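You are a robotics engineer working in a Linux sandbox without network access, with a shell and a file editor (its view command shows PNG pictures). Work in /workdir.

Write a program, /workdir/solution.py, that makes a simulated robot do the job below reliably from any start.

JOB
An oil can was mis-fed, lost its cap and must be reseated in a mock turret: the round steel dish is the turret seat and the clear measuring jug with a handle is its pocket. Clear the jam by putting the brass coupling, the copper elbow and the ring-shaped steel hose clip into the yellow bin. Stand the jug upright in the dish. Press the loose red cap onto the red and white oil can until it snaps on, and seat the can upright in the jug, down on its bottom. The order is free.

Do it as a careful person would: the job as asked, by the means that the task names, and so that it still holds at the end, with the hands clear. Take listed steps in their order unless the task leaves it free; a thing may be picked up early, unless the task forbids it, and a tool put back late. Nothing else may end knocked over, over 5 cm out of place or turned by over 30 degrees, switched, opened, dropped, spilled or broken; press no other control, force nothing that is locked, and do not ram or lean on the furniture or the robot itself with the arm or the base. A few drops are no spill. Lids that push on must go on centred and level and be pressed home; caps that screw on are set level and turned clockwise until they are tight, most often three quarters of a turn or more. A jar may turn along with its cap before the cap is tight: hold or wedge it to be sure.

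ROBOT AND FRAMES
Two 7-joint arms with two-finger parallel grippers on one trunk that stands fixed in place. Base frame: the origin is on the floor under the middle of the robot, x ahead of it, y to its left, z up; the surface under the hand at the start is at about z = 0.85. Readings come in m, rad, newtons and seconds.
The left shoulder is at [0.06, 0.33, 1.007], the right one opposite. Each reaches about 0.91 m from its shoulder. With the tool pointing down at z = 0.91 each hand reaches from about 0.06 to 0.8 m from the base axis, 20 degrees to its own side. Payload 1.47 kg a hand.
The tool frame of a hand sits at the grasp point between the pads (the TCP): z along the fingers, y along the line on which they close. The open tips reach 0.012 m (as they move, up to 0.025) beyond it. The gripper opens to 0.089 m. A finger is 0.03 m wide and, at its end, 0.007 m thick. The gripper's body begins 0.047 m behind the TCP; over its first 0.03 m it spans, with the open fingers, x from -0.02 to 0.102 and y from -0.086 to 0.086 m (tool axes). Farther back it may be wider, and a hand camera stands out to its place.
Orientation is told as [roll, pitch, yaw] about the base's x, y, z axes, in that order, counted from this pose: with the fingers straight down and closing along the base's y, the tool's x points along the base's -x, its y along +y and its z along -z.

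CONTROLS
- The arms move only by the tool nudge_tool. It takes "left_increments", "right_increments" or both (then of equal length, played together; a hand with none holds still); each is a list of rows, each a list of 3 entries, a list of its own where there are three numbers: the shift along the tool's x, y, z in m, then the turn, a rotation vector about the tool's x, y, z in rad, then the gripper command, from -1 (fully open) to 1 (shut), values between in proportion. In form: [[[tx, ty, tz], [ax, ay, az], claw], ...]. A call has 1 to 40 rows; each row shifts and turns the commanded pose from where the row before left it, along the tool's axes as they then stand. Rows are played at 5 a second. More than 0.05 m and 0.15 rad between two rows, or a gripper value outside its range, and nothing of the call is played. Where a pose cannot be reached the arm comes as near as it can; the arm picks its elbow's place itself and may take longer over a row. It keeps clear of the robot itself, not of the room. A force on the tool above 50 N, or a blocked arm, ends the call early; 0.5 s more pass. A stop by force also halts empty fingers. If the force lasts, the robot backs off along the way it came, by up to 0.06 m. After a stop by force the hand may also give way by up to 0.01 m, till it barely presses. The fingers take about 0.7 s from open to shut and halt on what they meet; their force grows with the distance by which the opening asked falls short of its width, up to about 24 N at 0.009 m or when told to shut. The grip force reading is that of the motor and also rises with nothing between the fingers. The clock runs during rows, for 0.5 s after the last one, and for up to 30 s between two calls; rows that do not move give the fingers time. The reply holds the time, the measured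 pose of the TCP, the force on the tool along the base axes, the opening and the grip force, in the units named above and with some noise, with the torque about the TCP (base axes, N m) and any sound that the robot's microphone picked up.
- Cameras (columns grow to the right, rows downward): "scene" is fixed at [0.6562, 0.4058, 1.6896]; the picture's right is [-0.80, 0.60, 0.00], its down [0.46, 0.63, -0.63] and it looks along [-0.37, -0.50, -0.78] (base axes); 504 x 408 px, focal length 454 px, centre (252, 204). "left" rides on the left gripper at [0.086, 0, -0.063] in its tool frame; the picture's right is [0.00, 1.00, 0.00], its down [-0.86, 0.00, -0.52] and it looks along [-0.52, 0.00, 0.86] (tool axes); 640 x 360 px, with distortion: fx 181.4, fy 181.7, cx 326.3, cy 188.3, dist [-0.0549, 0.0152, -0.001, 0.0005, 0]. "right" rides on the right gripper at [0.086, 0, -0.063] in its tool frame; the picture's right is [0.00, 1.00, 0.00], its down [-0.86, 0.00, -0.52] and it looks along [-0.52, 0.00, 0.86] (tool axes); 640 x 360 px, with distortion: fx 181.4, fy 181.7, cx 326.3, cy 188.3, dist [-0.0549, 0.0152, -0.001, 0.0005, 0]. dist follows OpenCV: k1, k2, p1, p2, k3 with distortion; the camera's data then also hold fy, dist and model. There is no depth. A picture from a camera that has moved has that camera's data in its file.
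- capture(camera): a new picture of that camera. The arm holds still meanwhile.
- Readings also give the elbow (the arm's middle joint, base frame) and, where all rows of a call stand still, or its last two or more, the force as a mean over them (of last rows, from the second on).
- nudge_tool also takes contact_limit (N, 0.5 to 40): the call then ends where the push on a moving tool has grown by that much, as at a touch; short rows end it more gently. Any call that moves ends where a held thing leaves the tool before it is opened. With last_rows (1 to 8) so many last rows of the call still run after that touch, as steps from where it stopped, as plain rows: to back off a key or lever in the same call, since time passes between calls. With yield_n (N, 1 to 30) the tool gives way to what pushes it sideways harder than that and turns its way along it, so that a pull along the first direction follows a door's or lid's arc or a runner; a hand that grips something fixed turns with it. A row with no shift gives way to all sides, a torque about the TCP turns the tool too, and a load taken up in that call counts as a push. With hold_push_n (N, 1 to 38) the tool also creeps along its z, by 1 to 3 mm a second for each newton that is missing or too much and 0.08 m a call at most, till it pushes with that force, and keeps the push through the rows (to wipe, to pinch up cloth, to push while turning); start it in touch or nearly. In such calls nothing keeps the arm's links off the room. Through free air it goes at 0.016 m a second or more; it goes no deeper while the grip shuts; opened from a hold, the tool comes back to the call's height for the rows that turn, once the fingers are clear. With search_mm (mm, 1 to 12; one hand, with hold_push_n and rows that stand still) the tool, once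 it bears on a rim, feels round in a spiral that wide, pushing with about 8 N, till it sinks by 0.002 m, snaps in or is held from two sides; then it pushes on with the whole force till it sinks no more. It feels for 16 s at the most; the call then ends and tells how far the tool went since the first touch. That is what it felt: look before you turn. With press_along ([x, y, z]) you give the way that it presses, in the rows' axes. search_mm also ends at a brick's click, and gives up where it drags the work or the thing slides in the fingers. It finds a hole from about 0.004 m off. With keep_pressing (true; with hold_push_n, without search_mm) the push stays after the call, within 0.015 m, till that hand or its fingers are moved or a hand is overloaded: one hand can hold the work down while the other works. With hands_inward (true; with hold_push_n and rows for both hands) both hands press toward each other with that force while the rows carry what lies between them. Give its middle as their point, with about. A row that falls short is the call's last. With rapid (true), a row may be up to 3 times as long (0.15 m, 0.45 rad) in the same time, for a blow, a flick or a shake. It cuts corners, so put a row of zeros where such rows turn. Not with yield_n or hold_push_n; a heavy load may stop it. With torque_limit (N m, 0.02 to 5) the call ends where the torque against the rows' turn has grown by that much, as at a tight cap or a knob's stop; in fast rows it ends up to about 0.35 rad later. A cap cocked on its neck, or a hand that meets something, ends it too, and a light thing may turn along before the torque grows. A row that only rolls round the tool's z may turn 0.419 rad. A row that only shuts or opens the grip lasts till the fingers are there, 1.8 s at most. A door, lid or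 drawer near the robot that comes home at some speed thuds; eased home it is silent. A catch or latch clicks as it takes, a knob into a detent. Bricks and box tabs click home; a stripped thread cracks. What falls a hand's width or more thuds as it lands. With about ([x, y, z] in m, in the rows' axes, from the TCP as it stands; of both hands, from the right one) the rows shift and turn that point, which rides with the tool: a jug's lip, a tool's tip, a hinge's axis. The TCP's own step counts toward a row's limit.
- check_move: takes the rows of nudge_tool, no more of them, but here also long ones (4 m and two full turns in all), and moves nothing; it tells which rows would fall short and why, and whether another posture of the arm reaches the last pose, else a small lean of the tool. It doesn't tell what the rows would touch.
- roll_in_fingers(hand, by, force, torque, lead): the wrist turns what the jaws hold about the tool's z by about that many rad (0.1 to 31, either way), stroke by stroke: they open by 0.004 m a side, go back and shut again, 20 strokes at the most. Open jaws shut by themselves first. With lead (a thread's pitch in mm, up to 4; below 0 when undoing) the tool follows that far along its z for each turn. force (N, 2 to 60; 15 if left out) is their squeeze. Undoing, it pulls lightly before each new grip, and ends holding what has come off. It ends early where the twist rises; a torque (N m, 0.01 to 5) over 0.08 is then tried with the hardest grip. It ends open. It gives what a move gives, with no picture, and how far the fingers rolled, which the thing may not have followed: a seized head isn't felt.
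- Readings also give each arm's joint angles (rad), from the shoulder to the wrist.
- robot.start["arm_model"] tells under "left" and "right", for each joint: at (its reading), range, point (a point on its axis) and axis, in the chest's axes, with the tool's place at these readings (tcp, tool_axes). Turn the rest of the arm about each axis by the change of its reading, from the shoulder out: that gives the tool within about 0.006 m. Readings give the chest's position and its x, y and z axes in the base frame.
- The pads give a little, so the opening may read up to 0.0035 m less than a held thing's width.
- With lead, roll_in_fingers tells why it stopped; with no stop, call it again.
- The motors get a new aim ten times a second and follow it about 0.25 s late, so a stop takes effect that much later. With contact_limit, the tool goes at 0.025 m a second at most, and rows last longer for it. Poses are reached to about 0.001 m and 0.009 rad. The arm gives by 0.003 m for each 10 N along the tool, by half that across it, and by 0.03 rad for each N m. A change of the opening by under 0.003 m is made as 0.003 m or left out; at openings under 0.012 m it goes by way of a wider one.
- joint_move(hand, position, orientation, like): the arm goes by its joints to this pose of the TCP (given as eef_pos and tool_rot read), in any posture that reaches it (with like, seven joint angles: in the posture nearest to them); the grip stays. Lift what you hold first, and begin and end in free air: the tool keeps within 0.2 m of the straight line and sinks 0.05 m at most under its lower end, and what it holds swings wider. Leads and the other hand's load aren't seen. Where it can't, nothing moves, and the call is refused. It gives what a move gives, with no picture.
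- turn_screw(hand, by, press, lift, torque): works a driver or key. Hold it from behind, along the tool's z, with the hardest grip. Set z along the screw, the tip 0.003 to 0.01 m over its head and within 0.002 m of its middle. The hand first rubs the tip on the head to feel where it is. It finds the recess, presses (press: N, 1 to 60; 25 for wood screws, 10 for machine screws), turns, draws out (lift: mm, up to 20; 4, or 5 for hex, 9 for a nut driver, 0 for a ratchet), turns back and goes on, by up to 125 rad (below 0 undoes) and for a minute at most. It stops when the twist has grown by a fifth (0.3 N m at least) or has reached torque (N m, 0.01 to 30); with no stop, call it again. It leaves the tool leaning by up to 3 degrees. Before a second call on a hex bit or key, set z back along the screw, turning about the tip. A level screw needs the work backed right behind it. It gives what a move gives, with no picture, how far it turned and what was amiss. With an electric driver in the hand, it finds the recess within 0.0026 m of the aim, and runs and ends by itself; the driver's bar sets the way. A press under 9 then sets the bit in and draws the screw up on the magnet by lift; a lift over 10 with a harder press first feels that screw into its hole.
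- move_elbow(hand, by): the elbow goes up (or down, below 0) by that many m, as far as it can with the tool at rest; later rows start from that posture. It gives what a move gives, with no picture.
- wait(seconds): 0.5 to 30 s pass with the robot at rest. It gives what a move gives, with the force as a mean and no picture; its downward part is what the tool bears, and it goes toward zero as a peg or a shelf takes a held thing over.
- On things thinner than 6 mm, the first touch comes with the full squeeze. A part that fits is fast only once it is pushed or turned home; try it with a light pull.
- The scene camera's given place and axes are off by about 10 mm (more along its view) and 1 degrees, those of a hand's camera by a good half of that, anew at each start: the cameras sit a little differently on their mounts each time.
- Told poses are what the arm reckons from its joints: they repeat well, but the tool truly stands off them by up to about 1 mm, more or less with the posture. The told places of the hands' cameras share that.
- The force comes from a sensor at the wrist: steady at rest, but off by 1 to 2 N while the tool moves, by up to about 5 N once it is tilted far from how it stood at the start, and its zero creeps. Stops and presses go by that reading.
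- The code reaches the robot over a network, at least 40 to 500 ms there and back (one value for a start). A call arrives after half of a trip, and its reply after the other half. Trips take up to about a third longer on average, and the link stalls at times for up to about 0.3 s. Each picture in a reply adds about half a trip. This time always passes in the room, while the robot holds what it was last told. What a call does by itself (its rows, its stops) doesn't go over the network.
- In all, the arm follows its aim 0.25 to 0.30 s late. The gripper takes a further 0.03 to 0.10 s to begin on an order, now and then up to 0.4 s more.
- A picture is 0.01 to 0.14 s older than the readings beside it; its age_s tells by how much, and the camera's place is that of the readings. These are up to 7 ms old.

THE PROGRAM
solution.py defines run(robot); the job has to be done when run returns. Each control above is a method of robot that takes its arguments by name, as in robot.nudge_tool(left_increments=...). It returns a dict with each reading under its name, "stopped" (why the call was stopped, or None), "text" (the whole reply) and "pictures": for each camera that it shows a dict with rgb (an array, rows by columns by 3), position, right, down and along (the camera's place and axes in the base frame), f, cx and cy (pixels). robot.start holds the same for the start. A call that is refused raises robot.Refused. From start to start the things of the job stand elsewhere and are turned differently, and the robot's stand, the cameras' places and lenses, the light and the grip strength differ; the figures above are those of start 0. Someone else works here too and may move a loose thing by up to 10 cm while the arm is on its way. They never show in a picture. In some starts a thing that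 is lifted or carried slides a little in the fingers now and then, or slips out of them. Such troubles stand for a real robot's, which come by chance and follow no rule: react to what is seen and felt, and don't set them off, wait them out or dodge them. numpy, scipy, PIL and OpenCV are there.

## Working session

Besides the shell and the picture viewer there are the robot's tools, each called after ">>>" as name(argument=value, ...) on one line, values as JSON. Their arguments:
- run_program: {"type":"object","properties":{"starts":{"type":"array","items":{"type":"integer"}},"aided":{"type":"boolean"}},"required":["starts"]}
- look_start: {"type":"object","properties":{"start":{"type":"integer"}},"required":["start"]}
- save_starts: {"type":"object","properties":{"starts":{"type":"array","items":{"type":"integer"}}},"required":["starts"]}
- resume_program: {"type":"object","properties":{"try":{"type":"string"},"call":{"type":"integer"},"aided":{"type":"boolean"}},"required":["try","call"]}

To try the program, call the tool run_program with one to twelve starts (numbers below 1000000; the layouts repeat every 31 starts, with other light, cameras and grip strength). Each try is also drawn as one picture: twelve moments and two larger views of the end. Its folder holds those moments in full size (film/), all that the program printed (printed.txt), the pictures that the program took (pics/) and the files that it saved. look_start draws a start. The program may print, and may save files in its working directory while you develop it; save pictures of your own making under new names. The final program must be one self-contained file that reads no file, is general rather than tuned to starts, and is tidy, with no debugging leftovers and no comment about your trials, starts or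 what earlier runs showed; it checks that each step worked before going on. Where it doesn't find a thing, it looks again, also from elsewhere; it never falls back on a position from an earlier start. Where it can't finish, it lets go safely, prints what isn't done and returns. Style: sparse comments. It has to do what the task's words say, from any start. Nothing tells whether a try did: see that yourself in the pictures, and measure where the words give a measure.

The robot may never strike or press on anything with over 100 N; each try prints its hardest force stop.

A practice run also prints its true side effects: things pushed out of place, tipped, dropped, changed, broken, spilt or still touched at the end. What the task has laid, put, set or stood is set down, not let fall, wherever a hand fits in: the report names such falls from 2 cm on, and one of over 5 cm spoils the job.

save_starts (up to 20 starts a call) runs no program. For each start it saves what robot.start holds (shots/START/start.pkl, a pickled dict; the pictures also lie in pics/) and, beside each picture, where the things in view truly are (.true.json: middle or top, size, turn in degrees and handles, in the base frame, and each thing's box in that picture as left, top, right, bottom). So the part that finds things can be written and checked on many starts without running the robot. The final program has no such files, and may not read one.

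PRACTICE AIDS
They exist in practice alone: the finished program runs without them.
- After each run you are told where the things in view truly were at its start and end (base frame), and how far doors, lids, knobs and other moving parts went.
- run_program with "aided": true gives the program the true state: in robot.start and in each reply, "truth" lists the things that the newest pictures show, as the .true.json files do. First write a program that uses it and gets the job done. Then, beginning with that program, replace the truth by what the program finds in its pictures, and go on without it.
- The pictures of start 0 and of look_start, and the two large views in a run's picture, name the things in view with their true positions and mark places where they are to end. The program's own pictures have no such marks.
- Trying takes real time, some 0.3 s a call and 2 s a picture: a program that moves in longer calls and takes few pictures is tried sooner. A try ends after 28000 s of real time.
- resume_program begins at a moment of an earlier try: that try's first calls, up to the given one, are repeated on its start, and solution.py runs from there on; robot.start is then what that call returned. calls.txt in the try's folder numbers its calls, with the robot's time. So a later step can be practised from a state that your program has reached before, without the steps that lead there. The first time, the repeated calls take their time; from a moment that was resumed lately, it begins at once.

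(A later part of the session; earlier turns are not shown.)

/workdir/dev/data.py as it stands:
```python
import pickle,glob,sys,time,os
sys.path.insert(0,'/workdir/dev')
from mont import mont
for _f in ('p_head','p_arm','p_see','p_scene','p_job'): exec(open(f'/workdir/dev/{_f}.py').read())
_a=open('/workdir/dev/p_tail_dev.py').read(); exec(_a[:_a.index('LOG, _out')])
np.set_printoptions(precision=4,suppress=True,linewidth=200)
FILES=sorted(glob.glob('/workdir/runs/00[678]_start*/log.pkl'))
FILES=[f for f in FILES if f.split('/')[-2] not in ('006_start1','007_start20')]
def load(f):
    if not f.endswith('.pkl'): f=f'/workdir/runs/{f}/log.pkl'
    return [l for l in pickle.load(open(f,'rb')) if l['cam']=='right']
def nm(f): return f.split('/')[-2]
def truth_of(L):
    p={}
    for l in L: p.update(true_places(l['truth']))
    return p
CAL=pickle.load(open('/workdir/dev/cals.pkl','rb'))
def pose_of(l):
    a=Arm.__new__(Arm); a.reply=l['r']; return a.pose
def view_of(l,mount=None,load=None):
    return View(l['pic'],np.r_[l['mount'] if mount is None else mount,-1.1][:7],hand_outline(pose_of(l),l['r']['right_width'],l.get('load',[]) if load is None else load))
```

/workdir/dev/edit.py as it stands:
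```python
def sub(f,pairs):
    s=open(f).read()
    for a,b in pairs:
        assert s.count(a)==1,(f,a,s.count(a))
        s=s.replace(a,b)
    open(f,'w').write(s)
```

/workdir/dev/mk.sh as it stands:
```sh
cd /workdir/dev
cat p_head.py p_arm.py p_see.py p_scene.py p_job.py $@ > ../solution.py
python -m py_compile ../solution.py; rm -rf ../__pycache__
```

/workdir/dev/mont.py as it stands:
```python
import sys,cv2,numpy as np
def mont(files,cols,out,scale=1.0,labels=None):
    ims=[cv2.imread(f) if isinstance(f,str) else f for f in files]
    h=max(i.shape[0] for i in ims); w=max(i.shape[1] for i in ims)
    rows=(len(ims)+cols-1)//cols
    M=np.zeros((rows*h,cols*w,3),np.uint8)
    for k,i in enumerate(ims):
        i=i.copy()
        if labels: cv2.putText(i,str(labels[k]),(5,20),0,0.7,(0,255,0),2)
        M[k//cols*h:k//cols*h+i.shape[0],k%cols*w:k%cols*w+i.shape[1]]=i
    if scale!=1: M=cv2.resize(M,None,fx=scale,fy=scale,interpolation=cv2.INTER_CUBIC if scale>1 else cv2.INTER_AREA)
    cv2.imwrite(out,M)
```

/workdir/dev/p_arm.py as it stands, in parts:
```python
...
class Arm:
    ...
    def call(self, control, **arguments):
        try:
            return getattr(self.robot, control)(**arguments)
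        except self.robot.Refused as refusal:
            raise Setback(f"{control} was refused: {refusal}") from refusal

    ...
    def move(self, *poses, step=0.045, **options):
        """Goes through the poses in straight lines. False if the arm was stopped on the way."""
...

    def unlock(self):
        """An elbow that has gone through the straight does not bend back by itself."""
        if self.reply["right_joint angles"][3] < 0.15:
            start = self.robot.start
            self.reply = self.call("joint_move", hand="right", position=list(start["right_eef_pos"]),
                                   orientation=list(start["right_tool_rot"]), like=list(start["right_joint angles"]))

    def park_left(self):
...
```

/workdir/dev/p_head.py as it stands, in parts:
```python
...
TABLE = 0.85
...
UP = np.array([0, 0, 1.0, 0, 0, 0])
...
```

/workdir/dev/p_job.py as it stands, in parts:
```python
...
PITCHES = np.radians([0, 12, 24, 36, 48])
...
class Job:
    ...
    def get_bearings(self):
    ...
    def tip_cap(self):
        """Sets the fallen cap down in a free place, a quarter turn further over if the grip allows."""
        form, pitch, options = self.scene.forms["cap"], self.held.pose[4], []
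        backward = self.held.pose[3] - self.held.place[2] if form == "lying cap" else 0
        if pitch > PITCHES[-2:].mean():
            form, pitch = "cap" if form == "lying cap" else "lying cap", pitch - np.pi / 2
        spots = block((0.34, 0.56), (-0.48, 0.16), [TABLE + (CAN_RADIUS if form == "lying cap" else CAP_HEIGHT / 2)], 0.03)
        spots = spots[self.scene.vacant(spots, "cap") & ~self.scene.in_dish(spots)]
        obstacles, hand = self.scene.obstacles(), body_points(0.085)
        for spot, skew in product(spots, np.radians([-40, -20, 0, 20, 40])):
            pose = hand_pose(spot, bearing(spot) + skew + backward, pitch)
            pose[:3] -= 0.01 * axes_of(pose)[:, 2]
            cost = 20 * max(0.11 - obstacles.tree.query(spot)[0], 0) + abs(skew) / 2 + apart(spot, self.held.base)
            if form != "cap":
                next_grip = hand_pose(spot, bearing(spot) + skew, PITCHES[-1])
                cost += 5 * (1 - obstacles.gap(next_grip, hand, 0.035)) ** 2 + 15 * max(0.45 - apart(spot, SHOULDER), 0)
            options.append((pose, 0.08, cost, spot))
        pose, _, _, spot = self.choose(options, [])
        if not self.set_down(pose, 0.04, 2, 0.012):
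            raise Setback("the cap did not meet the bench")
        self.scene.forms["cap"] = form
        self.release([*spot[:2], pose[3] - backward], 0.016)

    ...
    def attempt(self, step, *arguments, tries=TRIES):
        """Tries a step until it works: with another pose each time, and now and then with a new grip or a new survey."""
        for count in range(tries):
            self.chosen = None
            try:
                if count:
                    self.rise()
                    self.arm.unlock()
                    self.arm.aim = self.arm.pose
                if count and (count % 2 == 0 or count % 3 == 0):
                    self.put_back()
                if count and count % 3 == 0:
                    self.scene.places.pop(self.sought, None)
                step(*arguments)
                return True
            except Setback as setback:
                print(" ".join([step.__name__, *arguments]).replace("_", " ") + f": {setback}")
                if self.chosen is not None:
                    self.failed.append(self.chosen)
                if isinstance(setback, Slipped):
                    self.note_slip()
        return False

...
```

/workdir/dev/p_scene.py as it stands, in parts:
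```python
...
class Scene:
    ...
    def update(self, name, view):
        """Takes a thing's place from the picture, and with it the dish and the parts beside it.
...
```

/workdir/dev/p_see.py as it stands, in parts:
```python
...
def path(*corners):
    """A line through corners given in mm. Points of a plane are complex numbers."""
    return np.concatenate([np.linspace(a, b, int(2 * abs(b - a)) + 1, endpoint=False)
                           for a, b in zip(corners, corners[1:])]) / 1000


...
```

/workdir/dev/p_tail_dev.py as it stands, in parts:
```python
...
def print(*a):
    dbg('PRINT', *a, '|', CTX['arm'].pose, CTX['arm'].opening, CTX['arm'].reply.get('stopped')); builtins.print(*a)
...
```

```bash
cd /workdir; sed -n '/STEP cap_can/,$p' runs/031_start3/dbg.txt | cut -c1-230 | head -90; tail -60 runs/031_start3/calls.txt | cut -c1-200
```

```text
 253.7 STEP cap_can
 253.7   choose [ 0.3607 -0.0505  0.8741  1.309   0.      0.    ]
 259.0   find cap n1 pic 35 1.65 [ 0.3588 -0.0553  0.    ] err -1.2 -5.3 0 0.87 0.79
 259.0   fit_cap (2,) {} [ 0.3594 -0.0503  0.85  ] [0.5829 4.9809 0.    ] 36 true [ 0.36 -0.05  0.  ]
 259.0   choose [ 0.3594 -0.0503  0.8741  1.309   0.      0.    ]
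 259.0   choose [ 0.3557 -0.0567  0.8794  1.0472  0.8378  0.    ]
 265.8   find cap n1 pic 36 1.52 [ 0.3561 -0.0577  0.    ] err -3.9 -7.7 0 0.89 0.72
 268.5   find cap n1 pic 37 1.28 [ 0.3593 -0.0495  0.    ] err -0.7 0.5 0 0.77 0.65
 270.4 take cap 0.0653
 270.4   choose [ 0.344   0.049   0.8904  0.9277 -0.7328  0.    ]
 276.6   touch [0.3428 0.0492 0.8913] [0.0, -0.2, 0.9]
 279.3 set_down True [-0.0012  0.0002  0.0009  0.0026 -0.0022  0.0037]
 282.3 TIPPED lying cap
 282.3   choose [0.3355 0.0377 0.8897 0.9277 0.8378 0.    ]
 286.0   find cap n1 pic 38 1.65 [0.3422 0.0419 0.    ] err 1.2 0.9 0 1.62S 0.91 0.62 0.53S 0.50S
 286.0   fallen lying cap 1.94 [0.34   0.039  4.0621] true [ 0.341   0.041  -0.6283]
 286.0   fallen lying cap 1.94 [0.34   0.039  4.0622] true [ 0.341   0.041  -0.6283]
 286.0   choose [0.34   0.039  0.893  0.9205 0.     0.    ]
 292.9   find upturned_cap n1 pic 39 1.19 [0.3411 0.0414 0.    ] err 0.1 0.4 0 1.18 1.06S 1.05 0.81 0.44S
 292.9   fallen lying cap 1.00 [0.336  0.0368 5.5843] true [ 0.341   0.041  -0.6283]
 292.9   fallen cap 1.06 [0.3247 0.0194 0.5471] true [ 0.341   0.041  -0.6283]
 292.9   fallen lying cap 0.94 [0.3378 0.037  5.2983] true [ 0.341   0.041  -0.6283]
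 292.9   fallen cap 1.06 [ 0.3247  0.0194 -0.1565] true [ 0.341   0.041  -0.6283]
 292.9 PRINT cap can: the cap has moved | [0.3402 0.0391 0.9327 0.9176 0.005  0.    ] 0.0853 None
 296.1   choose [0.3247 0.0194 0.8741 1.0472 0.     0.    ]
 298.1   find cap n1 pic 40 1.43 [0.3415 0.0412 0.    ] err 0.5 0.2 0 1.18S 0.83S 0.77 0.69 0.36S
 298.1   fallen lying cap 1.39 [0.3411 0.0412 4.0885] true [ 0.341   0.041  -0.6283]
 298.1   fallen lying cap 0.94 [0.3401 0.039  0.9206] true [ 0.341   0.041  -0.6283]
 298.1   choose [0.3387 0.0379 0.8921 0.9469 0.4189 0.    ]
 301.3   find cap n1 pic 41 1.65 [0.3401 0.0398 0.    ] err -0.9 -1.2 0 1.23S 0.90S 0.90 0.87 0.47S
 301.3   fallen lying cap 1.83 [0.3402 0.0396 4.0683] true [ 0.341   0.041  -0.6283]
 301.3   fallen lying cap 1.83 [0.3402 0.0396 4.0682] true [ 0.341   0.041  -0.6283]
 301.3   choose [0.3378 0.0363 0.8921 0.9268 0.4189 0.    ]
 307.5   find upturned_cap n1 pic 42 1.19 [0.3411 0.0415 0.    ] err 0.1 0.5 0 1.18 1.08S 1.06 0.80 0.43S
 307.5   fallen lying cap 1.22 [0.3361 0.037  5.6053] true [ 0.341   0.041  -0.6283]
 307.5   fallen lying cap 1.11 [0.3383 0.0333 2.3192] true [ 0.341   0.041  -0.6283]
 307.5   fallen lying cap 1.00 [0.3378 0.0371 5.3108] true [ 0.341   0.041  -0.6283]
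 307.5   fallen cap 1.06 [ 0.3248  0.0195 -0.0037] true [ 0.341   0.041  -0.6283]
 311.9   find upturned_cap n1 pic 43 0.91 [0.3412 0.0413 0.    ] err 0.2 0.3 0 0.91 0.65 0.53S 0.53 0.52S
 313.9 take cap 0.0653
 318.4   touch [0.5655 0.0581 0.8936] [-0.2, -0.3, 0.3]
 321.3 set_down True [-0.0004  0.0004  0.0006  0.004  -0.002   0.    ]
 325.4 LAID [0.5659 0.0577 0.883 ] 0.07454776289858289 0.07866579363819307
 325.4   choose [ 0.6146  0.033   0.8741 -0.5236  0.      0.    ]
 327.8   find cap n1 pic 44 1.64 [0.5564 0.0564 0.    ] err -10.6 -0.6 0 1.48S 1.04 0.76 0.50S 0.45S
 327.8   fallen lying cap 1.56 [0.5648 0.0567 3.2048] true [ 0.567  0.057 -1.501]
 327.8   fallen lying cap 1.56 [0.5648 0.0567 3.2048] true [ 0.567  0.057 -1.501]
 327.8   fallen lying cap 1.56 [0.5648 0.0567 3.2047] true [ 0.567  0.057 -1.501]
 327.8   choose [0.5648 0.0567 0.893  0.0632 0.     0.    ]
 331.8   find cap n1 pic 45 1.68 [0.5617 0.0574 0.    ] err -5.3 0.4 0 1.23S 0.89 0.84 0.75S 0.43S
 331.8   fallen lying cap 1.94 [0.5661 0.0563 3.2104] true [ 0.567  0.057 -1.501]
 331.8   fallen lying cap 1.94 [0.5661 0.0563 3.2104] true [ 0.567  0.057 -1.501]
 331.8   choose [0.5661 0.0563 0.893  0.0688 0.     0.    ]
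 338.1   find cap n1 pic 46 1.24 [0.5676 0.0564 0.    ] err 0.6 -0.6 0 1.17S 1.14S 0.97 0.75 0.35S
 338.1   fallen lying cap 1.22 [0.561  0.0581 4.7574] true [ 0.567  0.057 -1.501]
 338.1   fallen cap 1.06 [ 0.5402  0.0552 -0.0079] true [ 0.567  0.057 -1.501]
 338.1   fallen lying cap 1.22 [0.5611 0.0551 1.6422] true [ 0.567  0.057 -1.501]
 342.0   find upturned_cap n1 pic 47 0.93 [0.5673 0.0581 0.    ] err 0.3 1.1 0 0.88 0.80 0.67 0.51S 0.44S
 343.8 take cap 0.0653
 343.8   choose [0.5325 0.1309 0.893  3.2142 0.002  0.    ]
 353.9   STOP stopped in row 19 (right hand): the held thing left the tool; the commanded pose is now the measured one
 353.9   heard thud [0.5322 0.1301 0.9441] [0.2, -0.1, -0.2]
 358.4 PRINT cap can: it slipped out of the fingers | [0.5322 0.1301 0.9441 3.2096 0.007  0.003 ] 0.0 stopped in row 19 (right hand): the held thing left the tool; the commanded pose is now the measured one
 359.5   choose [0.5322 0.1301 0.893  0.0688 0.     0.    ]
 367.6   find cap n1 pic 48 0.35 [0.397  0.0009 0.    ] err 71.0 -290.1 0 0.25 0.25 0.22S 0.22S 0.21S
 367.6   choose [0.5322 0.1301 0.893  0.0688 0.     0.    ]
 370.6   find cap n1 pic 49 1.10 [0.6488 0.0171 0.    ] err 322.8 -273.9 0 0.71 0.58S 0.54S 0.52 0.46S
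 370.6   fallen upturned cap 0.64 [ 0.6694 -0.0059 -0.1622] true [ 0.326   0.291  -1.2217]
 370.6 PRINT cap can: the cap is not where it was seen | [0.5008 0.0842 0.9994 0.9666 0.002  0.002 ] 0.0853 None
 402.7   find dish n7 pic 56 1.44 [ 0.4636 -0.2297  0.    ] err -0.4 0.3 0 0.56 0.55
 402.7   find bin n7 pic 56 1.45 [ 0.466  -0.44   -0.0175] err -1.0 0.0 0 0.97 0.88
 402.7   find cap n7 pic 56 1.24 [0.3246 0.2959 0.    ] err -1.4 4.9 0 0.99S 0.89 0.85 0.43S 0.37S 0.01S 0.01S 0.01 0.01
 402.7   find can n7 pic 56 1.44 [ 0.5122 -0.0399  0.    ] err 0.2 0.1 0 0.56 0.27
 402.7   find jug n7 pic 56 1.04 [ 0.4623 -0.2291  4.468 ] err -0.4 1.1 1 0.44 0.38 0.36 0.35
 402.7   choose [ 0.3246  0.2959  0.8793 -0.2618  0.6283  0.    ]
 417.9 PRINT cap can: the arm fell short | [ 0.2652  0.3002  1.0556 -0.2804  0.62    0.0016] 0.0856 None
 417.9   choose [ 0.3246  0.2959  0.8793 -0.2618  0.6283  0.    ]
 421.1   find cap n1 pic 57 1.57 [0.3278 0.2905 0.    ] err 1.8 -0.5 0 1.22S 0.86 0.62 0.48S 0.47S
 421.1   fallen lying cap 1.56 [0.3241 0.2905 3.4787] true [ 0.326   0.291  -1.2217]
 421.1   fallen lying cap 1.56 [0.3241 0.2905 3.4789] true [ 0.326   0.291  -1.2217]
 421.1   choose [0.3171 0.288  0.8897 0.3371 0.8378 0.    ]
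 428.7   find cap n1 pic 58 1.69 [0.3207 0.2897 0.    ] err -5.3 -1.3 0 1.29S 0.61S 0.57 0.57 0.36S
 428.7   fallen lying cap 1.72 [ 0.3222  0.2901 -2.7929] true [ 0.326   0.291  -1.2217]
 428.7   fallen lying cap 1.72 [0.3222 0.2901 3.4903] true [ 0.326   0.291  -1.2217]
 432.2   find cap n1 pic 59 1.47 [0.321  0.2899 0.    ] err -5.0 -1.1 0 1.30S 0.88 0.86 0.46S 0.45S
 432.2   fallen lying cap 1.56 [0.3217 0.2899 3.4895] true [ 0.326   0.291  -1.2217]
 432.2   fallen lying cap 1.44 [0.3217 0.29   3.4887] true [ 0.326   0.291  -1.2217]
 435.0 take cap 0.0653
 435.0   choose [ 0.341   0.1243  0.8802 -1.4198 -0.7348  0.    ]
 443.9   touch [0.3408 0.1243 0.8819] [0.2, -0.4, 0.9]
191 417.9 s nudge_tool
192 419.4 s move_elbow
193 421.1 s nudge_tool
194 421.2 s capture
195 425.6 s nudge_tool
196 428.7 s nudge_tool
197 428.8 s capture
198 432.2 s nudge_tool
199 432.3 s capture
200 435.0 s nudge_tool
201 439.8 s nudge_tool
202 443.9 s nudge_tool
203 446.6 s nudge_tool
204 448.0 s nudge_tool
205 449.5 s nudge_tool
206 451.9 s nudge_tool
207 452.0 s capture
208 457.8 s nudge_tool
209 462.3 s nudge_tool
210 465.8 s nudge_tool
211 465.9 s capture
212 468.9 s nudge_tool
213 469.0 s capture
214 471.3 s nudge_tool
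215 475.1 s nudge_tool
216 477.4 s nudge_tool
217 479.7 s nudge_tool
218 482.8 s nudge_tool
219 484.3 s nudge_tool
220 486.3 s nudge_tool
221 489.8 s nudge_tool
222 490.8 s move_elbow
223 491.9 s nudge_tool
224 492.9 s move_elbow
225 493.9 s nudge_tool
226 494.9 s move_elbow
227 497.0 s nudge_tool
228 499.3 s nudge_tool
229 500.4 s nudge_tool
230 503.5 s nudge_tool
231 504.8 s nudge_tool
232 507.1 s nudge_tool
233 508.2 s nudge_tool
234 509.3 s nudge_tool
235 510.6 s nudge_tool
236 512.7 s nudge_tool
237 514.2 s nudge_tool
238 516.1 s nudge_tool
239 518.2 s nudge_tool
240 519.4 s nudge_tool
241 520.5 s nudge_tool
242 522.1 s nudge_tool
243 525.0 s nudge_tool
244 528.1 s nudge_tool
245 528.2 s capture
246 530.7 s nudge_tool
247 531.6 s nudge_tool
248 538.3 s nudge_tool
249 539.3 s nudge_tool
250 540.2 s nudge_tool
```

View /workdir/runs/031_start3/film.png

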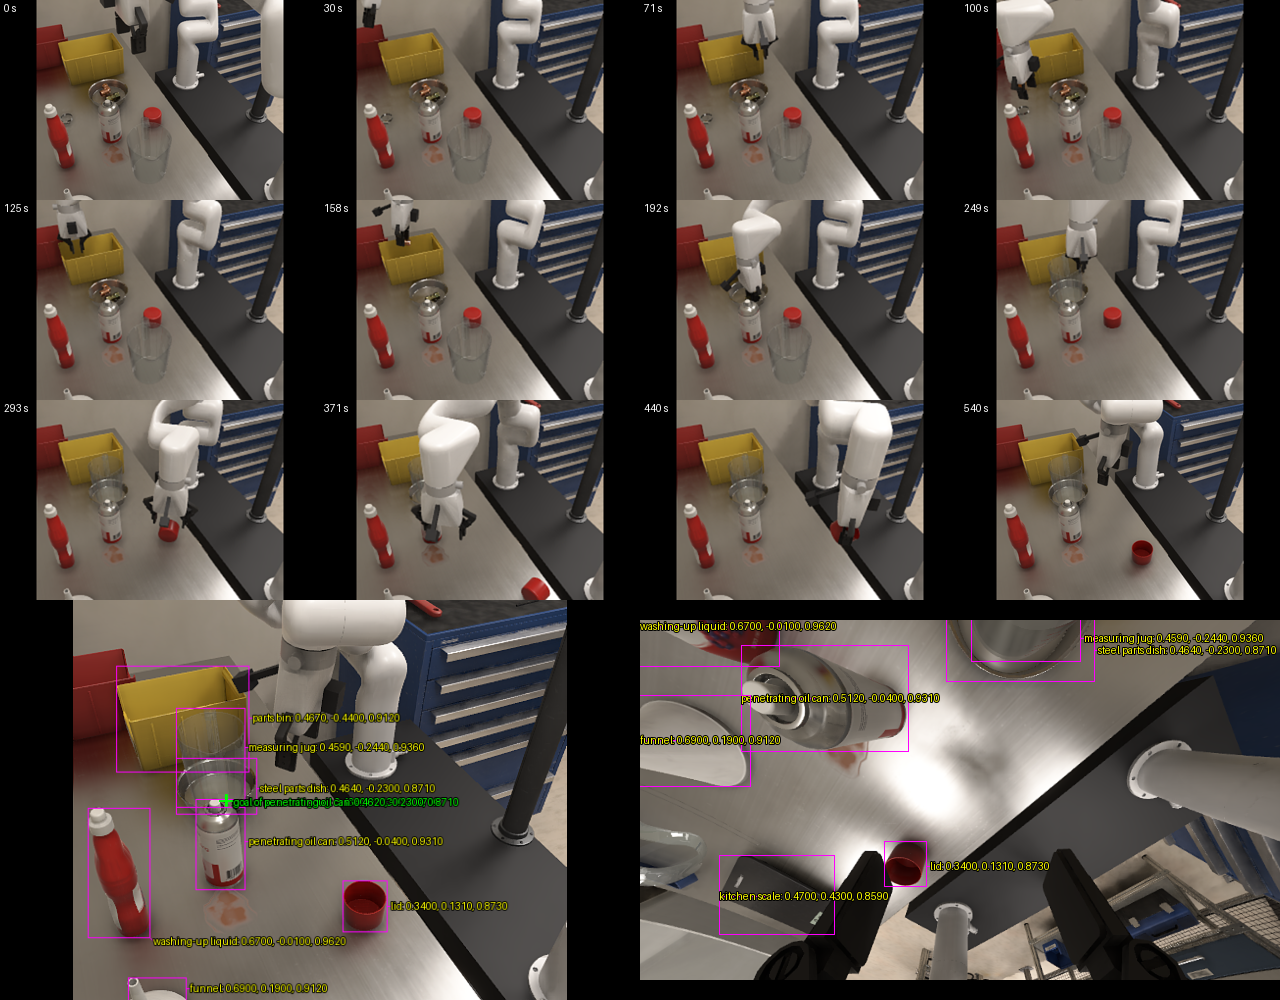

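```bash
cd /workdir; sed -n '/ 435.0 take cap/,$p' runs/031_start3/dbg.txt | grep -v find | cut -c1-230 | head -60; python - <<'E'
import sys; sys.path.insert(0,'/workdir/dev')
from data import *
for l in load('031_start3')[56:]:
    print(round(l['r']['time']),pose_of(l).round(2),np.round(l['r']['right_joint angles'],2),np.round(l['r']['right_elbow'],2))
E
```

```text
 435.0 take cap 0.0653
 435.0   choose [ 0.341   0.1243  0.8802 -1.4198 -0.7348  0.    ]
 443.9   touch [0.3408 0.1243 0.8819] [0.2, -0.4, 0.9]
 446.6 set_down True [-0.0002  0.      0.0017 -0.0007 -0.0002 -0.0022]
 449.5 TIPPED cap
 449.5   choose [ 0.34    0.1309  0.8741 -1.309   0.      0.    ]
 451.9   fallen upturned cap 1.64 [0.3393 0.1315 0.0411] true [ 0.339   0.131  -2.8449]
 451.9   fallen upturned cap 1.64 [0.3393 0.1315 0.0411] true [ 0.339   0.131  -2.8449]
 451.9   choose [0.3358 0.1249 0.8794 1.0883 0.8378 0.    ]
 465.8   fallen upturned cap 1.64 [0.3371 0.1289 0.0035] true [ 0.339   0.131  -2.8449]
 468.9   fallen upturned cap 1.32 [0.337  0.1289 0.0357] true [ 0.339   0.131  -2.8449]
 471.3 take cap 0.0661
 471.3   choose [ 0.344   0.049   0.8904  0.9277 -0.7378  0.    ]
 475.1 PRINT cap can: the arm fell short | [0.3385 0.1123 1.01   1.0542 0.581  0.0025] 0.0661 None
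 475.1   choose [ 0.3442  0.0198  0.8904  0.8884 -0.7378  0.    ]
 477.4 PRINT cap can: the arm fell short | [0.3382 0.1114 1.01   1.0548 0.583  0.0033] 0.0661 None
 479.7   touch [0.3363 0.1236 0.8792] [0.1, 0.3, 0.9]
 504.8 PRINT cap can: the hand could not look round | [ 0.5678 -0.3413  1.145  -0.5479  0.33    0.0019] 0.02 None
 516.1 PRINT cap can: the hand could not look round | [ 0.5453 -0.2591  1.1459 -0.2867  0.279   0.0067] 0.02 None
 531.6   choose [ 0.3319  0.1448  0.8741 -0.5236  0.      0.    ]
 538.3 PRINT cap can: the arm fell short | [ 0.3685 -0.0565  1.053  -0.7937  0.099   0.009 ] 0.0853 None
 538.3 STEP stand_clear
 539.3 STEP stand_clear
 540.2 PRINT Not done: the cap is not on the can; the can is not seated in the jug. | [ 0.3684 -0.0588  1.0627 -0.7936  0.101   0.0099] 0.0853 None
403 [ 0.45 -0.33  1.15 -1.83  0.18  0.  ] [ 0.7  -0.24 -0.49  1.73 -0.28  1.71  2.02] [ 0.06 -0.37  1.3 ]
421 [ 0.26  0.31  0.98 -0.26  0.63 -0.  ] [ 1.43  0.87  0.12  0.83 -0.7   1.59  1.81] [ 0.09 -0.07  1.15]
429 [ 0.32  0.29  0.93  0.34  0.84 -0.  ] [ 1.27  0.48  0.08  1.71 -1.15  0.8   1.78] [ 0.11 -0.15  1.24]
432 [ 0.32  0.29  0.89  0.34  0.84 -0.  ] [ 1.28  0.54  0.06  1.72 -1.21  0.76  1.87] [ 0.11 -0.14  1.23]
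452 [ 0.33  0.19  0.97 -1.31  0.    0.  ] [ 0.93  0.38  0.21  1.53 -0.08  1.24  2.46] [ 0.14 -0.2   1.26]
466 [0.34 0.13 0.92 1.09 0.83 0.  ] [ 3.08 -0.13 -2.04  2.59  0.12 -0.35 -0.23] [ 0.13 -0.29  1.29]
469 [0.34 0.12 0.88 1.09 0.83 0.  ] [ 3.05 -0.63 -1.78  2.49  0.86 -0.67 -1.14] [ 0.24 -0.3   1.24]
528 [ 0.56 -0.37  1.15 -0.26  0.35  0.  ] [ 2.62 -0.64 -1.93  0.9   2.31 -1.62 -2.56] [ 0.25 -0.38  1.23]
```

```bash
cd /workdir; sed -n '/STEP stand_jug/,$p' runs/031_start28/dbg.txt | grep -v "find\|fallen" | cut -c1-200 | head -90; echo; grep -B8 -A3 "fell short" runs/031_start12/dbg.txt | cut -c1-200;  grep -B12 -A8 "come along" runs/031_start1/dbg.txt | cut -c1-200
```

```text
 203.2 STEP stand_jug
 203.2   choose [ 0.3424  0.0433  0.987  -0.4887  0.      0.069 ]
 210.0   choose [ 0.3975  0.1445  0.987  -0.4887  0.     -0.069 ]
 222.4 take jug 0.006
 224.6 weight 1.30
 224.6   choose [ 0.3651 -0.1925  0.9988 -0.489   0.005  -0.073 ]
 224.6   STOP stopped in row 7 (right hand): the held thing left the tool; the commanded pose is now the measured one
 226.6 PRINT stand jug: it slipped out of the fingers | [ 0.3477  0.0492  1.0534 -0.4911  0.007  -0.072 ] 0.0 stopped in row 7 (right hand): the held thing left the tool; the commanded pose is now the
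 226.6   choose [ 0.3747  0.1     0.987  -0.4887  0.     -0.069 ]
 229.0   choose [ 0.3872  0.0745  0.987  -0.7679  0.     -0.069 ]
 232.1   choose [ 0.3868  0.075   0.987  -0.7679  0.     -0.069 ]
 244.6 take jug 0.006
 246.8 weight 1.80
 246.8   choose [ 0.3801 -0.2019  1.0014 -0.7644 -0.003  -0.071 ]
 250.6   choose [ 0.3804 -0.2027  1.0014 -0.7644 -0.003  -0.071 ]
 251.9   touch [ 0.38   -0.2035  1.001 ] [-0.1, -0.1, -0.1]
 255.4 set_down True [-0.0004 -0.0008 -0.0004 -0.0001  0.001  -0.002 ]
 260.4 STEP cap_can
 260.4   choose [ 0.3118 -0.1022  0.8741  1.0472  0.      0.    ]
 267.6   fit_cap (2,) {} [ 0.3097 -0.0998  0.85  ] [ 0.2041 -0.0183  0.    ] 32 true [ 0.31 -0.1   0.  ]
 267.6   choose [ 0.3097 -0.0998  0.8741  1.0472  0.      0.    ]
 267.6   choose [ 0.3033 -0.0961  0.8794 -0.5236  0.8378  0.    ]
 283.7 take cap 0.0653
 283.7   choose [ 0.3456  0.0473  0.8904  0.5786 -0.7328  0.    ]
 283.7   STOP stopped in row 35 (right hand): the held thing left the tool; the commanded pose is now the measured one
 293.4 PRINT cap can: it slipped out of the fingers | [ 0.3453  0.0479  0.9314  0.5756 -0.728   0.    ] 0.03 stopped in row 35 (right hand): the held thing left the tool; the commanded pose is now the
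 294.7   choose [0.3389 0.0442 0.8794 0.5236 0.8378 0.    ]
 298.9   fit_cap (2,) {} [0.2895 0.0119 0.85  ] [-0.0327  0.0255  0.    ] 35 true [0.29   0.012  1.2043]
 298.9   choose [0.2895 0.0119 0.8741 0.5236 0.     0.    ]
 302.7   fit_cap (2,) {} [0.2897 0.0115 0.85  ] [ 0.0379 -0.0192  0.    ] 22 true [0.29   0.012  1.2043]
 302.7   choose [0.2897 0.0115 0.8741 0.5236 0.     0.    ]
 302.7   choose [0.2833 0.0076 0.8794 0.5444 0.8378 0.    ]
 311.6 PRINT cap can: the fingers did not get all the way down | [0.2831 0.0075 0.9193 0.5481 0.838  0.0013] 0.0848 None
 314.6   choose [0.2822 0.0113 0.8794 0.0208 0.8378 0.    ]
 316.9   fit_cap (2,) {} [0.2892 0.0114 0.85  ] [0.0721 0.0387 0.    ] 33 true [0.29   0.012  1.2043]
 316.9   choose [ 0.2892  0.0114  0.8741 -0.      0.      0.    ]
 316.9   choose [0.282  0.0097 0.8794 0.2368 0.8378 0.    ]
 331.9 take cap 0.0648
 331.9   choose [ 0.3465  0.0452  0.8905  0.2296 -0.7298  0.    ]
 338.9   touch [0.3467 0.0452 0.8915] [0.0, 0.0, 1.1]
 341.7 set_down True [ 0.0002  0.      0.001  -0.0016 -0.0012 -0.0015]
 344.7 TIPPED lying cap
 344.7   choose [0.3328 0.0419 0.8897 0.2296 0.8378 0.    ]
 348.3   choose [0.3404 0.0423 0.893  0.2172 0.     0.    ]
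 362.1 take cap 0.0653
 369.8   touch [ 0.6418 -0.2587  0.9066] [0.4, 0.2, -0.6]
 372.0 PRINT cap can: it met something on the way down | [ 0.6418 -0.2587  0.9066  1.4906  0.      0.    ] 0.0648 stopped in row 8 (right hand): the force on the tool changed by as much as was asked; 
 376.7   STOP stopped in row 13 (right hand): the held thing left the tool; the commanded pose is now the measured one
 380.1 PRINT cap can: it slipped out of the fingers | [ 0.3401  0.0411  0.9763  0.2216  0.004  -0.002 ] 0.0 stopped in row 13 (right hand): the held thing left the tool; the commanded pose is now the 
 381.0   choose [0.3401 0.0411 0.893  3.3588 0.     0.    ]
 389.3   choose [0.3401 0.0411 0.893  3.3588 0.     0.    ]
 393.1   fit_cap (2,) {} [0.2773 0.0047 0.85  ] [0.0007 0.0003 0.    ] 27 true [0.277 0.005 1.501]
 393.1   choose [0.2773 0.0047 0.8741 2.3562 0.     0.    ]
 396.2   fit_cap (2,) {} [0.2775 0.0048 0.85  ] [-0.0024 -0.0184  0.    ] 23 true [0.277 0.005 1.501]
 396.2   choose [0.2775 0.0048 0.8741 2.3562 0.     0.    ]
 396.2   choose [0.27   0.0046 0.8794 0.0344 0.8378 0.    ]
 416.9 take cap 0.0655
 416.9   choose [ 0.3465  0.0452  0.8904  0.2296 -0.7348  0.    ]
 426.2   touch [0.3462 0.0449 0.8908] [0.3, -0.1, 0.8]
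 429.0 set_down True [-0.0003 -0.0003  0.0004 -0.001   0.0008  0.    ]
 432.2 TIPPED lying cap
 432.2   choose [0.3328 0.0419 0.8897 0.2296 0.8378 0.    ]
 435.9   choose [0.3419 0.0405 0.893  3.3568 0.     0.    ]
 450.0 take cap 0.0655
 456.1   touch [ 0.4836 -0.2551  0.894 ] [0.2, -0.3, 0.0]
 458.9 set_down True [ 0.0002 -0.0004  0.001  -0.0039 -0.003  -0.002 ]
 463.1 LAID [ 0.4834 -0.2547  0.883 ] 0.6445042995981646 0.06929826451483204
 463.1   choose [ 0.501  -0.2136  0.8741 -0.5236  0.      0.    ]
 466.3   choose [ 0.4862 -0.2578  0.893   0.6617  0.      0.    ]
 470.9   choose [ 0.486  -0.2578  0.893   0.6267  0.      0.    ]
 483.6 take cap 0.0653
 483.6   choose [0.3675 0.0145 0.893  3.2925 0.002  0.    ]
 497.1   touch [0.3645 0.0134 0.8936] [0.6, 0.0, -0.6]
 499.9 set_down True [-0.003  -0.0011  0.0006  0.0041 -0.004   0.001 ]
 502.9 TIPPED lying cap
 502.9   choose [0.3601 0.0135 0.8897 0.144  0.8378 0.    ]
 515.8   choose [0.3547 0.0157 0.8897 0.1663 0.8378 0.    ]
 531.1 take cap 0.0653
 531.1   choose [ 0.372   0.0196  0.8802  0.843  -0.7368  0.    ]
 538.1   touch [0.3725 0.0203 0.8801] [0.4, -0.6, 0.8]
 540.9 set_down True [ 0.0005  0.0007 -0.0001  0.0056 -0.0072  0.0022]
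 544.0 TIPPED cap
 544.0   choose [0.3675 0.0145 0.8741 1.0472 0.     0.    ]
 547.1   fit_cap (2,) {} [0.3681 0.0152 0.85  ] [0.0158 0.0155 0.    ] 28 true [ 0.368   0.016  -0.4712]
 547.1   choose [0.3681 0.0152 0.8741 1.0472 0.     0.    ]
 560.3 take cap 0.066
 561.4   touch [0.3698 0.0141 0.8749] [0.5, -0.1, 0.0]
 567.7   choose [0.3681 0.0152 0.8741 1.0472 0.     0.    ]
 570.3   fit_cap (2,) {} [0.3702 0.0144 0.85  ] [ 0.0011 -0.0336  0.    ] 23 true [ 0.37    0.015  -0.4712]
 570.3   choose [0.3702 0.0144 0.8741 1.0472 0.     0.    ]

 306.5 set_down True [-0.0012 -0.0007  0.0015  0.003   0.0008  0.    ]
 309.9 TIPPED lying cap
 309.9   choose [ 0.4167 -0.0482  0.8897  0.6686  0.8378  0.    ]
 313.7   find cap n1 pic 35 1.64 [ 0.4272 -0.0436  0.    ] err 5.2 1.4 0 1.62S 1.01 0.93 0.45S 0.44S
 313.7   fallen lying cap 2.00 [ 0.4198 -0.0476  0.6721] true [ 0.422  -0.045  -0.9076]
 313.7   fallen lying cap 2.00 [ 0.4216 -0.0464  3.8094] true [ 0.422  -0.045  -0.9076]
 313.7   fallen lying cap 2.00 [ 0.4216 -0.0463  3.8095] true [ 0.422  -0.045  -0.9076]
 313.7   choose [ 0.414  -0.0522  0.8897  0.6721  0.8378  0.    ]
 320.5 PRINT cap can: the arm fell short | [ 0.3784 -0.0778  0.9818 -0.2865  0.585   0.0017] 0.0855 None
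 320.5   choose [ 0.4198 -0.0476  0.893   0.6721  0.      0.    ]
 326.9   find cap n1 pic 36 1.64 [ 0.4187 -0.0483  0.    ] err -3.3 -3.3 0 1.26S 0.94 0.87 0.82S 0.42S
 326.9   fallen lying cap 1.72 [ 0.422  -0.0457  3.8091] true [ 0.422  -0.045  -0.9076]
 194.6   touch [ 0.2812 -0.3048  0.8902] [0.2, 0.0, -0.3]
 201.2 set_down True [ 0.0001  0.0005  0.0042  0.0048  0.0038 -0.    ]
 214.1   find bin n1 pic 24 2.10 [ 0.3027 -0.3496  1.6406] err 0.7 -0.6 0 1.90 1.23
 214.1 new_in_bin 2426
 214.1 STEP stand_jug
 214.1   choose [0.3178 0.1    0.987  0.2094 0.     0.069 ]
 220.6   find jug n1 pic 25 2.66 [0.3065 0.1548 0.2094] err 0.6 -1.7 2 0.79 0.53
 220.6   choose [ 0.2945  0.2111  0.987   0.2094  0.     -0.069 ]
 227.8   find jug n1 pic 26 0.73 [0.3058 0.1002 1.1868] err -2.1 -2.3 58 0.60 0.56
 231.7   find jug n1 pic 27 0.51 [0.3062 0.0988 2.234 ] err -1.7 -3.7 117 0.47 0.29
 235.1 take jug 0.0
 237.8 weight 0.00
 241.0 PRINT stand jug: the jug did not come along | [ 0.2951  0.2105  1.0431  0.2098 -0.003  -0.073 ] 0.0339 None
 241.0   choose [0.3185 0.0986 0.987  0.2094 0.     0.069 ]
 243.3   find jug n1 pic 28 2.16 [0.3076 0.1004 0.2094] err -0.3 -2.1 2 0.60 0.49
 243.3   choose [ 0.2956  0.1567  0.987   0.2094  0.     -0.069 ]
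 246.6   find jug n1 pic 29 2.54 [0.308  0.1007 0.2094] err 0.1 -1.8 2 0.90 0.67
 246.6   choose [0.3199 0.0445 0.987  0.2094 0.     0.069 ]
 253.4   find jug n1 pic 30 1.32 [0.3074 0.1011 0.2094] err -0.5 -1.4 2 0.74 0.58
 257.5   find jug n1 pic 31 0.96 [0.3081 0.1023 0.2094] err 0.2 -0.2 2 0.57 0.41
 260.9 take jug 0.0059
```

```bash
cd /workdir; python - <<'E'
import sys; sys.path.insert(0,'/workdir/dev')
from data import *
for pat in ('015','013','028','031'):
  J=[];N=[]
  for f in sorted(glob.glob(f'/workdir/runs/{pat}_*/log.pkl')):
    for l in load(f):
        J.append(l['r']['right_joint angles']); N.append((nm(f),l['r']['time'],pose_of(l).round(2)))
  J=np.array(J); print(pat,len(J)); print(np.percentile(J,[0,0.5,2,50,98,99.5,100],axis=0).round(2))
  bad=(J[:,[3,5]].min(1)<0.15)|(np.abs(J[:,[0,2,4]]).max(1)>2.8)
  for i in np.nonzero(bad)[0][:25]: print('   ',*N[i],J[i].round(2))
E
```

```text
015 452
[[-0.62 -1.13 -2.07  0.87 -0.71  0.42 -2.61]
 [-0.55 -1.08 -1.84  0.96 -0.64  0.64 -2.56]
 [-0.35 -0.96 -1.19  0.97 -0.54  0.8  -2.48]
 [ 0.72 -0.23 -0.38  2.04 -0.1   1.28 -0.64]
 [ 1.62  0.54  0.85  2.71  0.26  1.79  2.3 ]
 [ 2.08  0.72  0.92  2.76  0.33  1.84  2.62]
 [ 2.26  0.96  0.93  2.83  0.46  1.85  2.75]]
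013 646
[[-1.81 -1.15 -2.8   0.31 -1.93  0.11 -2.73]
 [-1.78 -1.1  -2.71  0.36 -1.35  0.39 -2.69]
 [-0.59 -1.   -2.64  0.63 -0.74  0.7  -2.56]
 [ 0.9   0.09 -0.64  1.9   0.03  1.43 -0.2 ]
 [ 2.58  1.09  1.22  2.69  1.04  1.98  2.29]
 [ 2.7   1.26  1.94  2.77  1.34  2.06  2.64]
 [ 2.79  1.45  1.98  2.85  1.61  2.08  2.68]]
    013_start37 207.9 [ 0.32 -0.35  1.15  1.12  0.01 -0.07] [ 2.41  0.82 -2.8   2.13  0.26  1.73 -1.56]
    013_start76 198.4 [ 0.59 -0.08  0.99  0.43  0.83  0.01] [ 2.17 -0.29 -1.8   2.21 -1.39  0.13  1.13]
    013_start76 218.1 [ 0.58 -0.08  1.    0.35  0.83  0.  ] [ 2.2  -0.13 -1.83  2.23 -1.22  0.11  1.14]
028 288
[[-2.42 -1.2  -1.9  -0.08 -2.94 -0.56 -2.52]
 [-1.8  -1.09 -1.63 -0.08 -2.91 -0.47 -2.5 ]
 [-1.61 -0.98 -1.05 -0.06 -2.81  0.13 -2.39]
 [ 0.43 -0.21 -0.03  1.99 -0.14  1.35  0.29]
 [ 1.38  1.1   2.69  2.87  0.26  2.19  2.38]
 [ 1.9   1.32  2.78  3.04  0.35  2.32  2.47]
 [ 1.99  1.41  2.82  3.13  0.39  2.43  2.48]]
    028_start1035 287.3 [ 0.66 -0.16  0.92 -0.23  0.84 -0.01] [ 1.16  0.43 -0.94  2.09 -0.98  0.14  1.56]
    028_start1035 290.9 [ 0.66 -0.16  0.88 -0.23  0.84 -0.  ] [ 1.18  0.58 -1.    2.09 -1.01  0.02  1.68]
    028_start1035 314.5 [ 0.41 -0.1   0.93  0.56  0.84 -0.  ] [ 0.07 -0.35  0.36  2.94 -0.55 -0.37  0.51]
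    028_start1035 318.1 [ 0.41 -0.1   0.89  0.56  0.84 -0.01] [-0.25 -0.18  0.79  2.97 -0.2  -0.56  0.24]
    028_start14 295.6 [ 0.35 -0.14  0.98  0.58  0.84 -0.  ] [ 0.57 -0.95  0.05  3.13  0.11  0.12 -0.07]
    028_start14 302.9 [ 0.41 -0.1   0.93  0.58  0.84 -0.  ] [ 0.66 -0.34 -0.06  2.98  0.09 -0.34 -0.08]
    028_start14 307.2 [ 0.41 -0.1   0.89  0.58  0.84 -0.  ] [ 0.7  -0.13 -0.12  2.98  0.01 -0.55 -0.03]
    028_start5 410.8 [ 0.59 -0.05  1.16  0.21  0.12 -0.06] [ 0.56  0.83  2.82 -0.08 -2.94  2.14  0.26]
    028_start5 416.2 [ 0.59 -0.07  1.16  0.15  0.12 -0.06] [ 0.54  0.83  2.78 -0.07 -2.92  2.15  0.29]
    028_start5 428.8 [ 0.59 -0.06  1.15  0.14  0.12 -0.05] [ 0.55  0.84  2.77 -0.07 -2.9   2.14  0.31]
    028_start5 430.9 [ 0.59 -0.06  1.16  0.16  0.12 -0.06] [ 0.55  0.83  2.77 -0.08 -2.9   2.14  0.29]
    028_start5 433.1 [ 0.59 -0.06  1.16  0.23  0.1  -0.06] [ 0.56  0.85  2.69 -0.06 -2.82  2.16  0.23]
    028_start5 435.1 [ 0.58 -0.05  1.16  0.27  0.1  -0.06] [ 0.57  0.84  2.69 -0.07 -2.81  2.16  0.21]
    028_start5 437.2 [ 0.58 -0.05  1.16  0.27  0.1  -0.06] [ 0.57  0.84  2.69 -0.06 -2.81  2.17  0.21]
    028_start5 439.3 [ 0.58 -0.05  1.16  0.26  0.1  -0.06] [ 0.56  0.84  2.69 -0.06 -2.81  2.17  0.21]
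    028_start5 441.4 [ 0.58 -0.06  1.16  0.23  0.09 -0.05] [ 0.56  0.84  2.69 -0.05 -2.8   2.18  0.23]
031 471
[[-2.14 -1.36 -2.69  0.83 -2.08 -1.62 -2.64]
 [-1.92 -1.25 -2.64  0.9  -1.77 -0.54 -2.6 ]
 [-1.7  -1.01 -2.37  0.95 -1.29 -0.11 -2.5 ]
 [ 0.56 -0.14 -0.13  2.11 -0.01  1.19  0.16]
 [ 2.53  1.    2.4   2.88  0.85  1.85  2.21]
 [ 2.89  1.2   2.63  3.01  2.16  1.92  2.45]
 [ 3.08  1.29  2.68  3.02  2.31  2.24  2.65]]
    031_start1 607.3 [ 0.33  0.1   0.89  0.3   0.84 -0.  ] [-0.49 -0.77  1.72  2.51  0.26  0.07  0.89]
    031_start12 313.7 [ 0.36 -0.09  0.98  0.66  0.83  0.  ] [ 3.    1.12 -2.22  2.88  1.56  0.68 -1.02]
    031_start12 485.1 [ 0.42 -0.13  0.92  0.4   0.83  0.  ] [ 0.38 -0.34  0.3   3.    0.37 -0.36 -0.09]
    031_start12 489.3 [ 0.42 -0.13  0.88  0.4   0.83  0.  ] [ 0.38 -0.11  0.29  3.01  0.32 -0.6  -0.06]
    031_start12 607.8 [ 0.44 -0.1   0.89 -0.16  0.83  0.  ] [-0.66 -0.68  1.39  2.72 -0.37  0.05  1.39]
    031_start20 302.9 [0.3  0.   0.98 0.53 0.84 0.  ] [ 0.37 -0.74  0.79  2.88  0.21  0.11  0.47]
    031_start20 386.7 [ 0.36  0.02  0.89  0.16  0.84 -0.  ] [-0.39 -0.6   1.37  2.65 -0.74  0.1   1.67]
    031_start20 438.3 [0.36 0.01 0.92 0.39 0.83 0.  ] [-0.25 -0.57  1.25  2.79 -0.08 -0.13  0.83]
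    031_start20 442.1 [0.36 0.01 0.88 0.39 0.83 0.  ] [-0.5  -0.59  1.52  2.8  -0.07 -0.28  0.9 ]
    031_start20 461.9 [0.3  0.   0.98 0.53 0.84 0.  ] [ 0.37 -0.74  0.79  2.89  0.19  0.1   0.49]
    031_start20 553.7 [ 0.5   0.02  0.89 -0.04  0.84  0.  ] [-1.05 -0.79  1.84  2.33  0.23  0.09  0.9 ]
    031_start28 309.5 [0.28 0.01 0.92 0.55 0.84 0.  ] [ 0.2  -0.63  1.2   2.92  0.65 -0.11  0.28]
    031_start28 311.6 [0.28 0.01 0.92 0.55 0.84 0.  ] [ 0.2  -0.63  1.2   2.92  0.65 -0.11  0.28]
    031_start28 329.1 [ 0.28  0.01  0.88  0.23  0.84 -0.  ] [-0.02 -0.7   1.28  2.82 -0.51  0.13  1.6 ]
    031_start28 693.4 [0.36 0.01 0.89 0.16 0.84 0.  ] [-0.41 -0.8   1.62  2.68  0.52  0.05  0.7 ]
    031_start3 265.8 [ 0.35 -0.06  0.92  1.05  0.84  0.  ] [ 1.45 -0.57 -0.82  3.    0.18 -0.23 -0.69]
    031_start3 268.5 [ 0.35 -0.06  0.88  1.05  0.84  0.  ] [ 1.82 -0.52 -1.23  3.02  0.1  -0.44 -0.72]
    031_start3 286.0 [ 0.29 -0.02  0.98  0.93  0.84  0.  ] [ 0.93 -0.71  0.01  3.02  0.04 -0.01 -0.03]
    031_start3 465.8 [0.34 0.13 0.92 1.09 0.83 0.  ] [ 3.08 -0.13 -2.04  2.59  0.12 -0.35 -0.23]
    031_start3 468.9 [0.34 0.12 0.88 1.09 0.83 0.  ] [ 3.05 -0.63 -1.78  2.49  0.86 -0.67 -1.14]
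    031_start3 528.1 [ 0.56 -0.37  1.15 -0.26  0.35  0.  ] [ 2.62 -0.64 -1.93  0.9   2.31 -1.62 -2.56]
    031_start9 397.2 [0.33 0.07 0.89 0.25 0.84 0.  ] [-0.43 -0.77  1.65  2.58  0.2   0.08  0.98]
    031_start9 447.2 [0.33 0.07 0.92 0.81 0.84 0.  ] [-0.33 -0.54  1.5   2.48  2.1   0.14 -1.49]
```

```bash
cd /workdir/dev; python - <<'E'
from edit import sub
sub('p_arm.py',[('''    def unlock(self):
        """An elbow that has gone through the straight does not bend back by itself."""
        if self.reply["right_joint angles"][3] < 0.15:
            start = self.robot.start
            self.reply = self.call("joint_move", hand="right", position=list(start["right_eef_pos"]),
                                   orientation=list(start["right_tool_rot"]), like=list(start["right_joint angles"]))
''','''    def unwind(self):
        """Takes up the first posture again if a joint has gone through the straight or is near its end."""
        joints, start = np.array(self.reply["right_joint angles"]), self.robot.start
        if joints[3] < 0.15 or joints[5] < -0.8 or np.abs(joints[[0, 2, 4]]).max() > 2.8:
            height = TABLE + 0.35 + float(self.load[:, 2].max(initial=0))
            self.move(self.aim + max(height - self.aim[2], 0) * UP)
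            self.reply = self.call("joint_move", hand="right", position=[*start["right_eef_pos"][:2], height],
                                   orientation=list(start["right_tool_rot"]), like=list(start["right_joint angles"]))
        self.aim = self.pose
''')])
sub('p_job.py',[("""                    self.arm.unlock()
                    self.arm.aim = self.arm.pose
""","""                    self.arm.unwind()
"""),("        if pitch > PITCHES[-2:].mean():\n","        if pitch > PITCHES[-2:].mean() and np.cos(backward) > 0:\n")])
E
cat > p_tail_x.py <<'E'


def run(robot):
    job = Job(robot)
    try:
        print(job.arm.reply['right_joint angles'], job.arm.pose)
        class S: pass
        robot.start = dict(robot.start); 
        first = dict(right_eef_pos=[0.3226, -0.3319, 1.2063], right_tool_rot=[0.002, 0.0, 0.0]); first['right_joint angles'] = [1.363, -0.897, -0.555, 1.815, -0.494, 2.087, -2.407]
        robot.start.update(first)
        job.arm.unwind()
        print(job.arm.reply['right_joint angles'], job.arm.pose)
        job.get_bearings()
        print(job.scene.places)
    finally:
        pass
E
sh mk.sh p_tail_x.py; sed -n 218,226p ../runs/031_start3/calls.txt
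```

```text
218 482.8 s nudge_tool
219 484.3 s nudge_tool
220 486.3 s nudge_tool
221 489.8 s nudge_tool
222 490.8 s move_elbow
223 491.9 s nudge_tool
224 492.9 s move_elbow
225 493.9 s nudge_tool
226 494.9 s move_elbow
```

>>> resume_program(try="031_start3", call=233)

```text
start 3: the program crashed; ended at 564 s after 23 calls; force stops 0; side effects: none; picture: runs/032_start3/film.png
truly, at the start (base frame, m): fluxed brass coupling middle [0.457, -0.201, 0.878], turned -167.0 degrees; parts bin middle [0.467, -0.44, 0.912], turned 90.0 degrees; copper elbow middle [0.47, -0.257, 0.876], turned -167.0 degrees; hose clip middle [0.636, -0.182, 0.856], turned 161.0 degrees; measuring jug middle [0.446, 0.118, 0.922], turned -105.0 degrees; steel parts dish middle [0.464, -0.23, 0.871], turned -167.0 degrees; penetrating oil can middle [0.512, -0.04, 0.931], turned 82.0 degrees; washing-up liquid middle [0.67, -0.01, 0.962], turned -90.0 degrees; lid middle [0.36, -0.05, 0.873], turned 0.0 degrees
truly, at the end (base frame, m): fluxed brass coupling middle [0.515, -0.418, 0.868], turned -90.0 degrees; parts bin middle [0.467, -0.44, 0.912], turned 90.0 degrees; copper elbow middle [0.499, -0.475, 0.872], turned 10.0 degrees; hose clip middle [0.526, -0.468, 0.859], turned -130.0 degrees; measuring jug middle [0.459, -0.244, 0.936], turned -105.0 degrees; steel parts dish middle [0.464, -0.23, 0.871], turned -167.0 degrees; penetrating oil can middle [0.512, -0.04, 0.931], turned 82.0 degrees; lid middle [0.34, 0.131, 0.873], turned -164.0 degrees; kitchen scale tare button middle [0.384, 0.375, 0.869], slid to -0.0 (shut 0.0, open 0.002); kitchen scale middle [0.47, 0.43, 0.859], turned -90.0 degrees; funnel middle [0.69, 0.19, 0.912], turned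 30.0 degrees; washing-up liquid middle [0.67, -0.01, 0.962], turned -90.0 degrees; stirring rod middle [0.69, 0.32, 0.853], turned 0.0 degrees
truly, parts that move: kitchen scale tare button slides from 0 (shut) to 2 (open) mm: -0 at the start, -0 to -0 on the way, -0 at the end
[2.529, -0.623, -1.901, 0.955, 2.503, -1.649, -3.079] [ 5.30400000e-01 -3.45700000e-01  1.14460000e+00  2.72352038e-01
  2.43000117e-01 -9.70620488e-04]
[1.328, -0.901, -0.552, 1.845, -0.483, 2.061, -2.426] [ 3.22200000e-01 -3.31800000e-01  1.20030000e+00  3.14460065e+00
 -2.00001600e-03 -3.99999200e-03]
Traceback (most recent call last):
  File "solution.py", line 1358, in run
    job.get_bearings()
    ~~~~~~~~~~~~~~~~^^
  File "solution.py", line 950, in get_bearings
    raise Setback("the cap is not where it was seen")
<run_path>.Setback: the cap is not where it was seen
```

```bash
cd /workdir/dev; sh mk.sh p_tail_dev.py p_tail_lie.py
```

```text
(no output)
```

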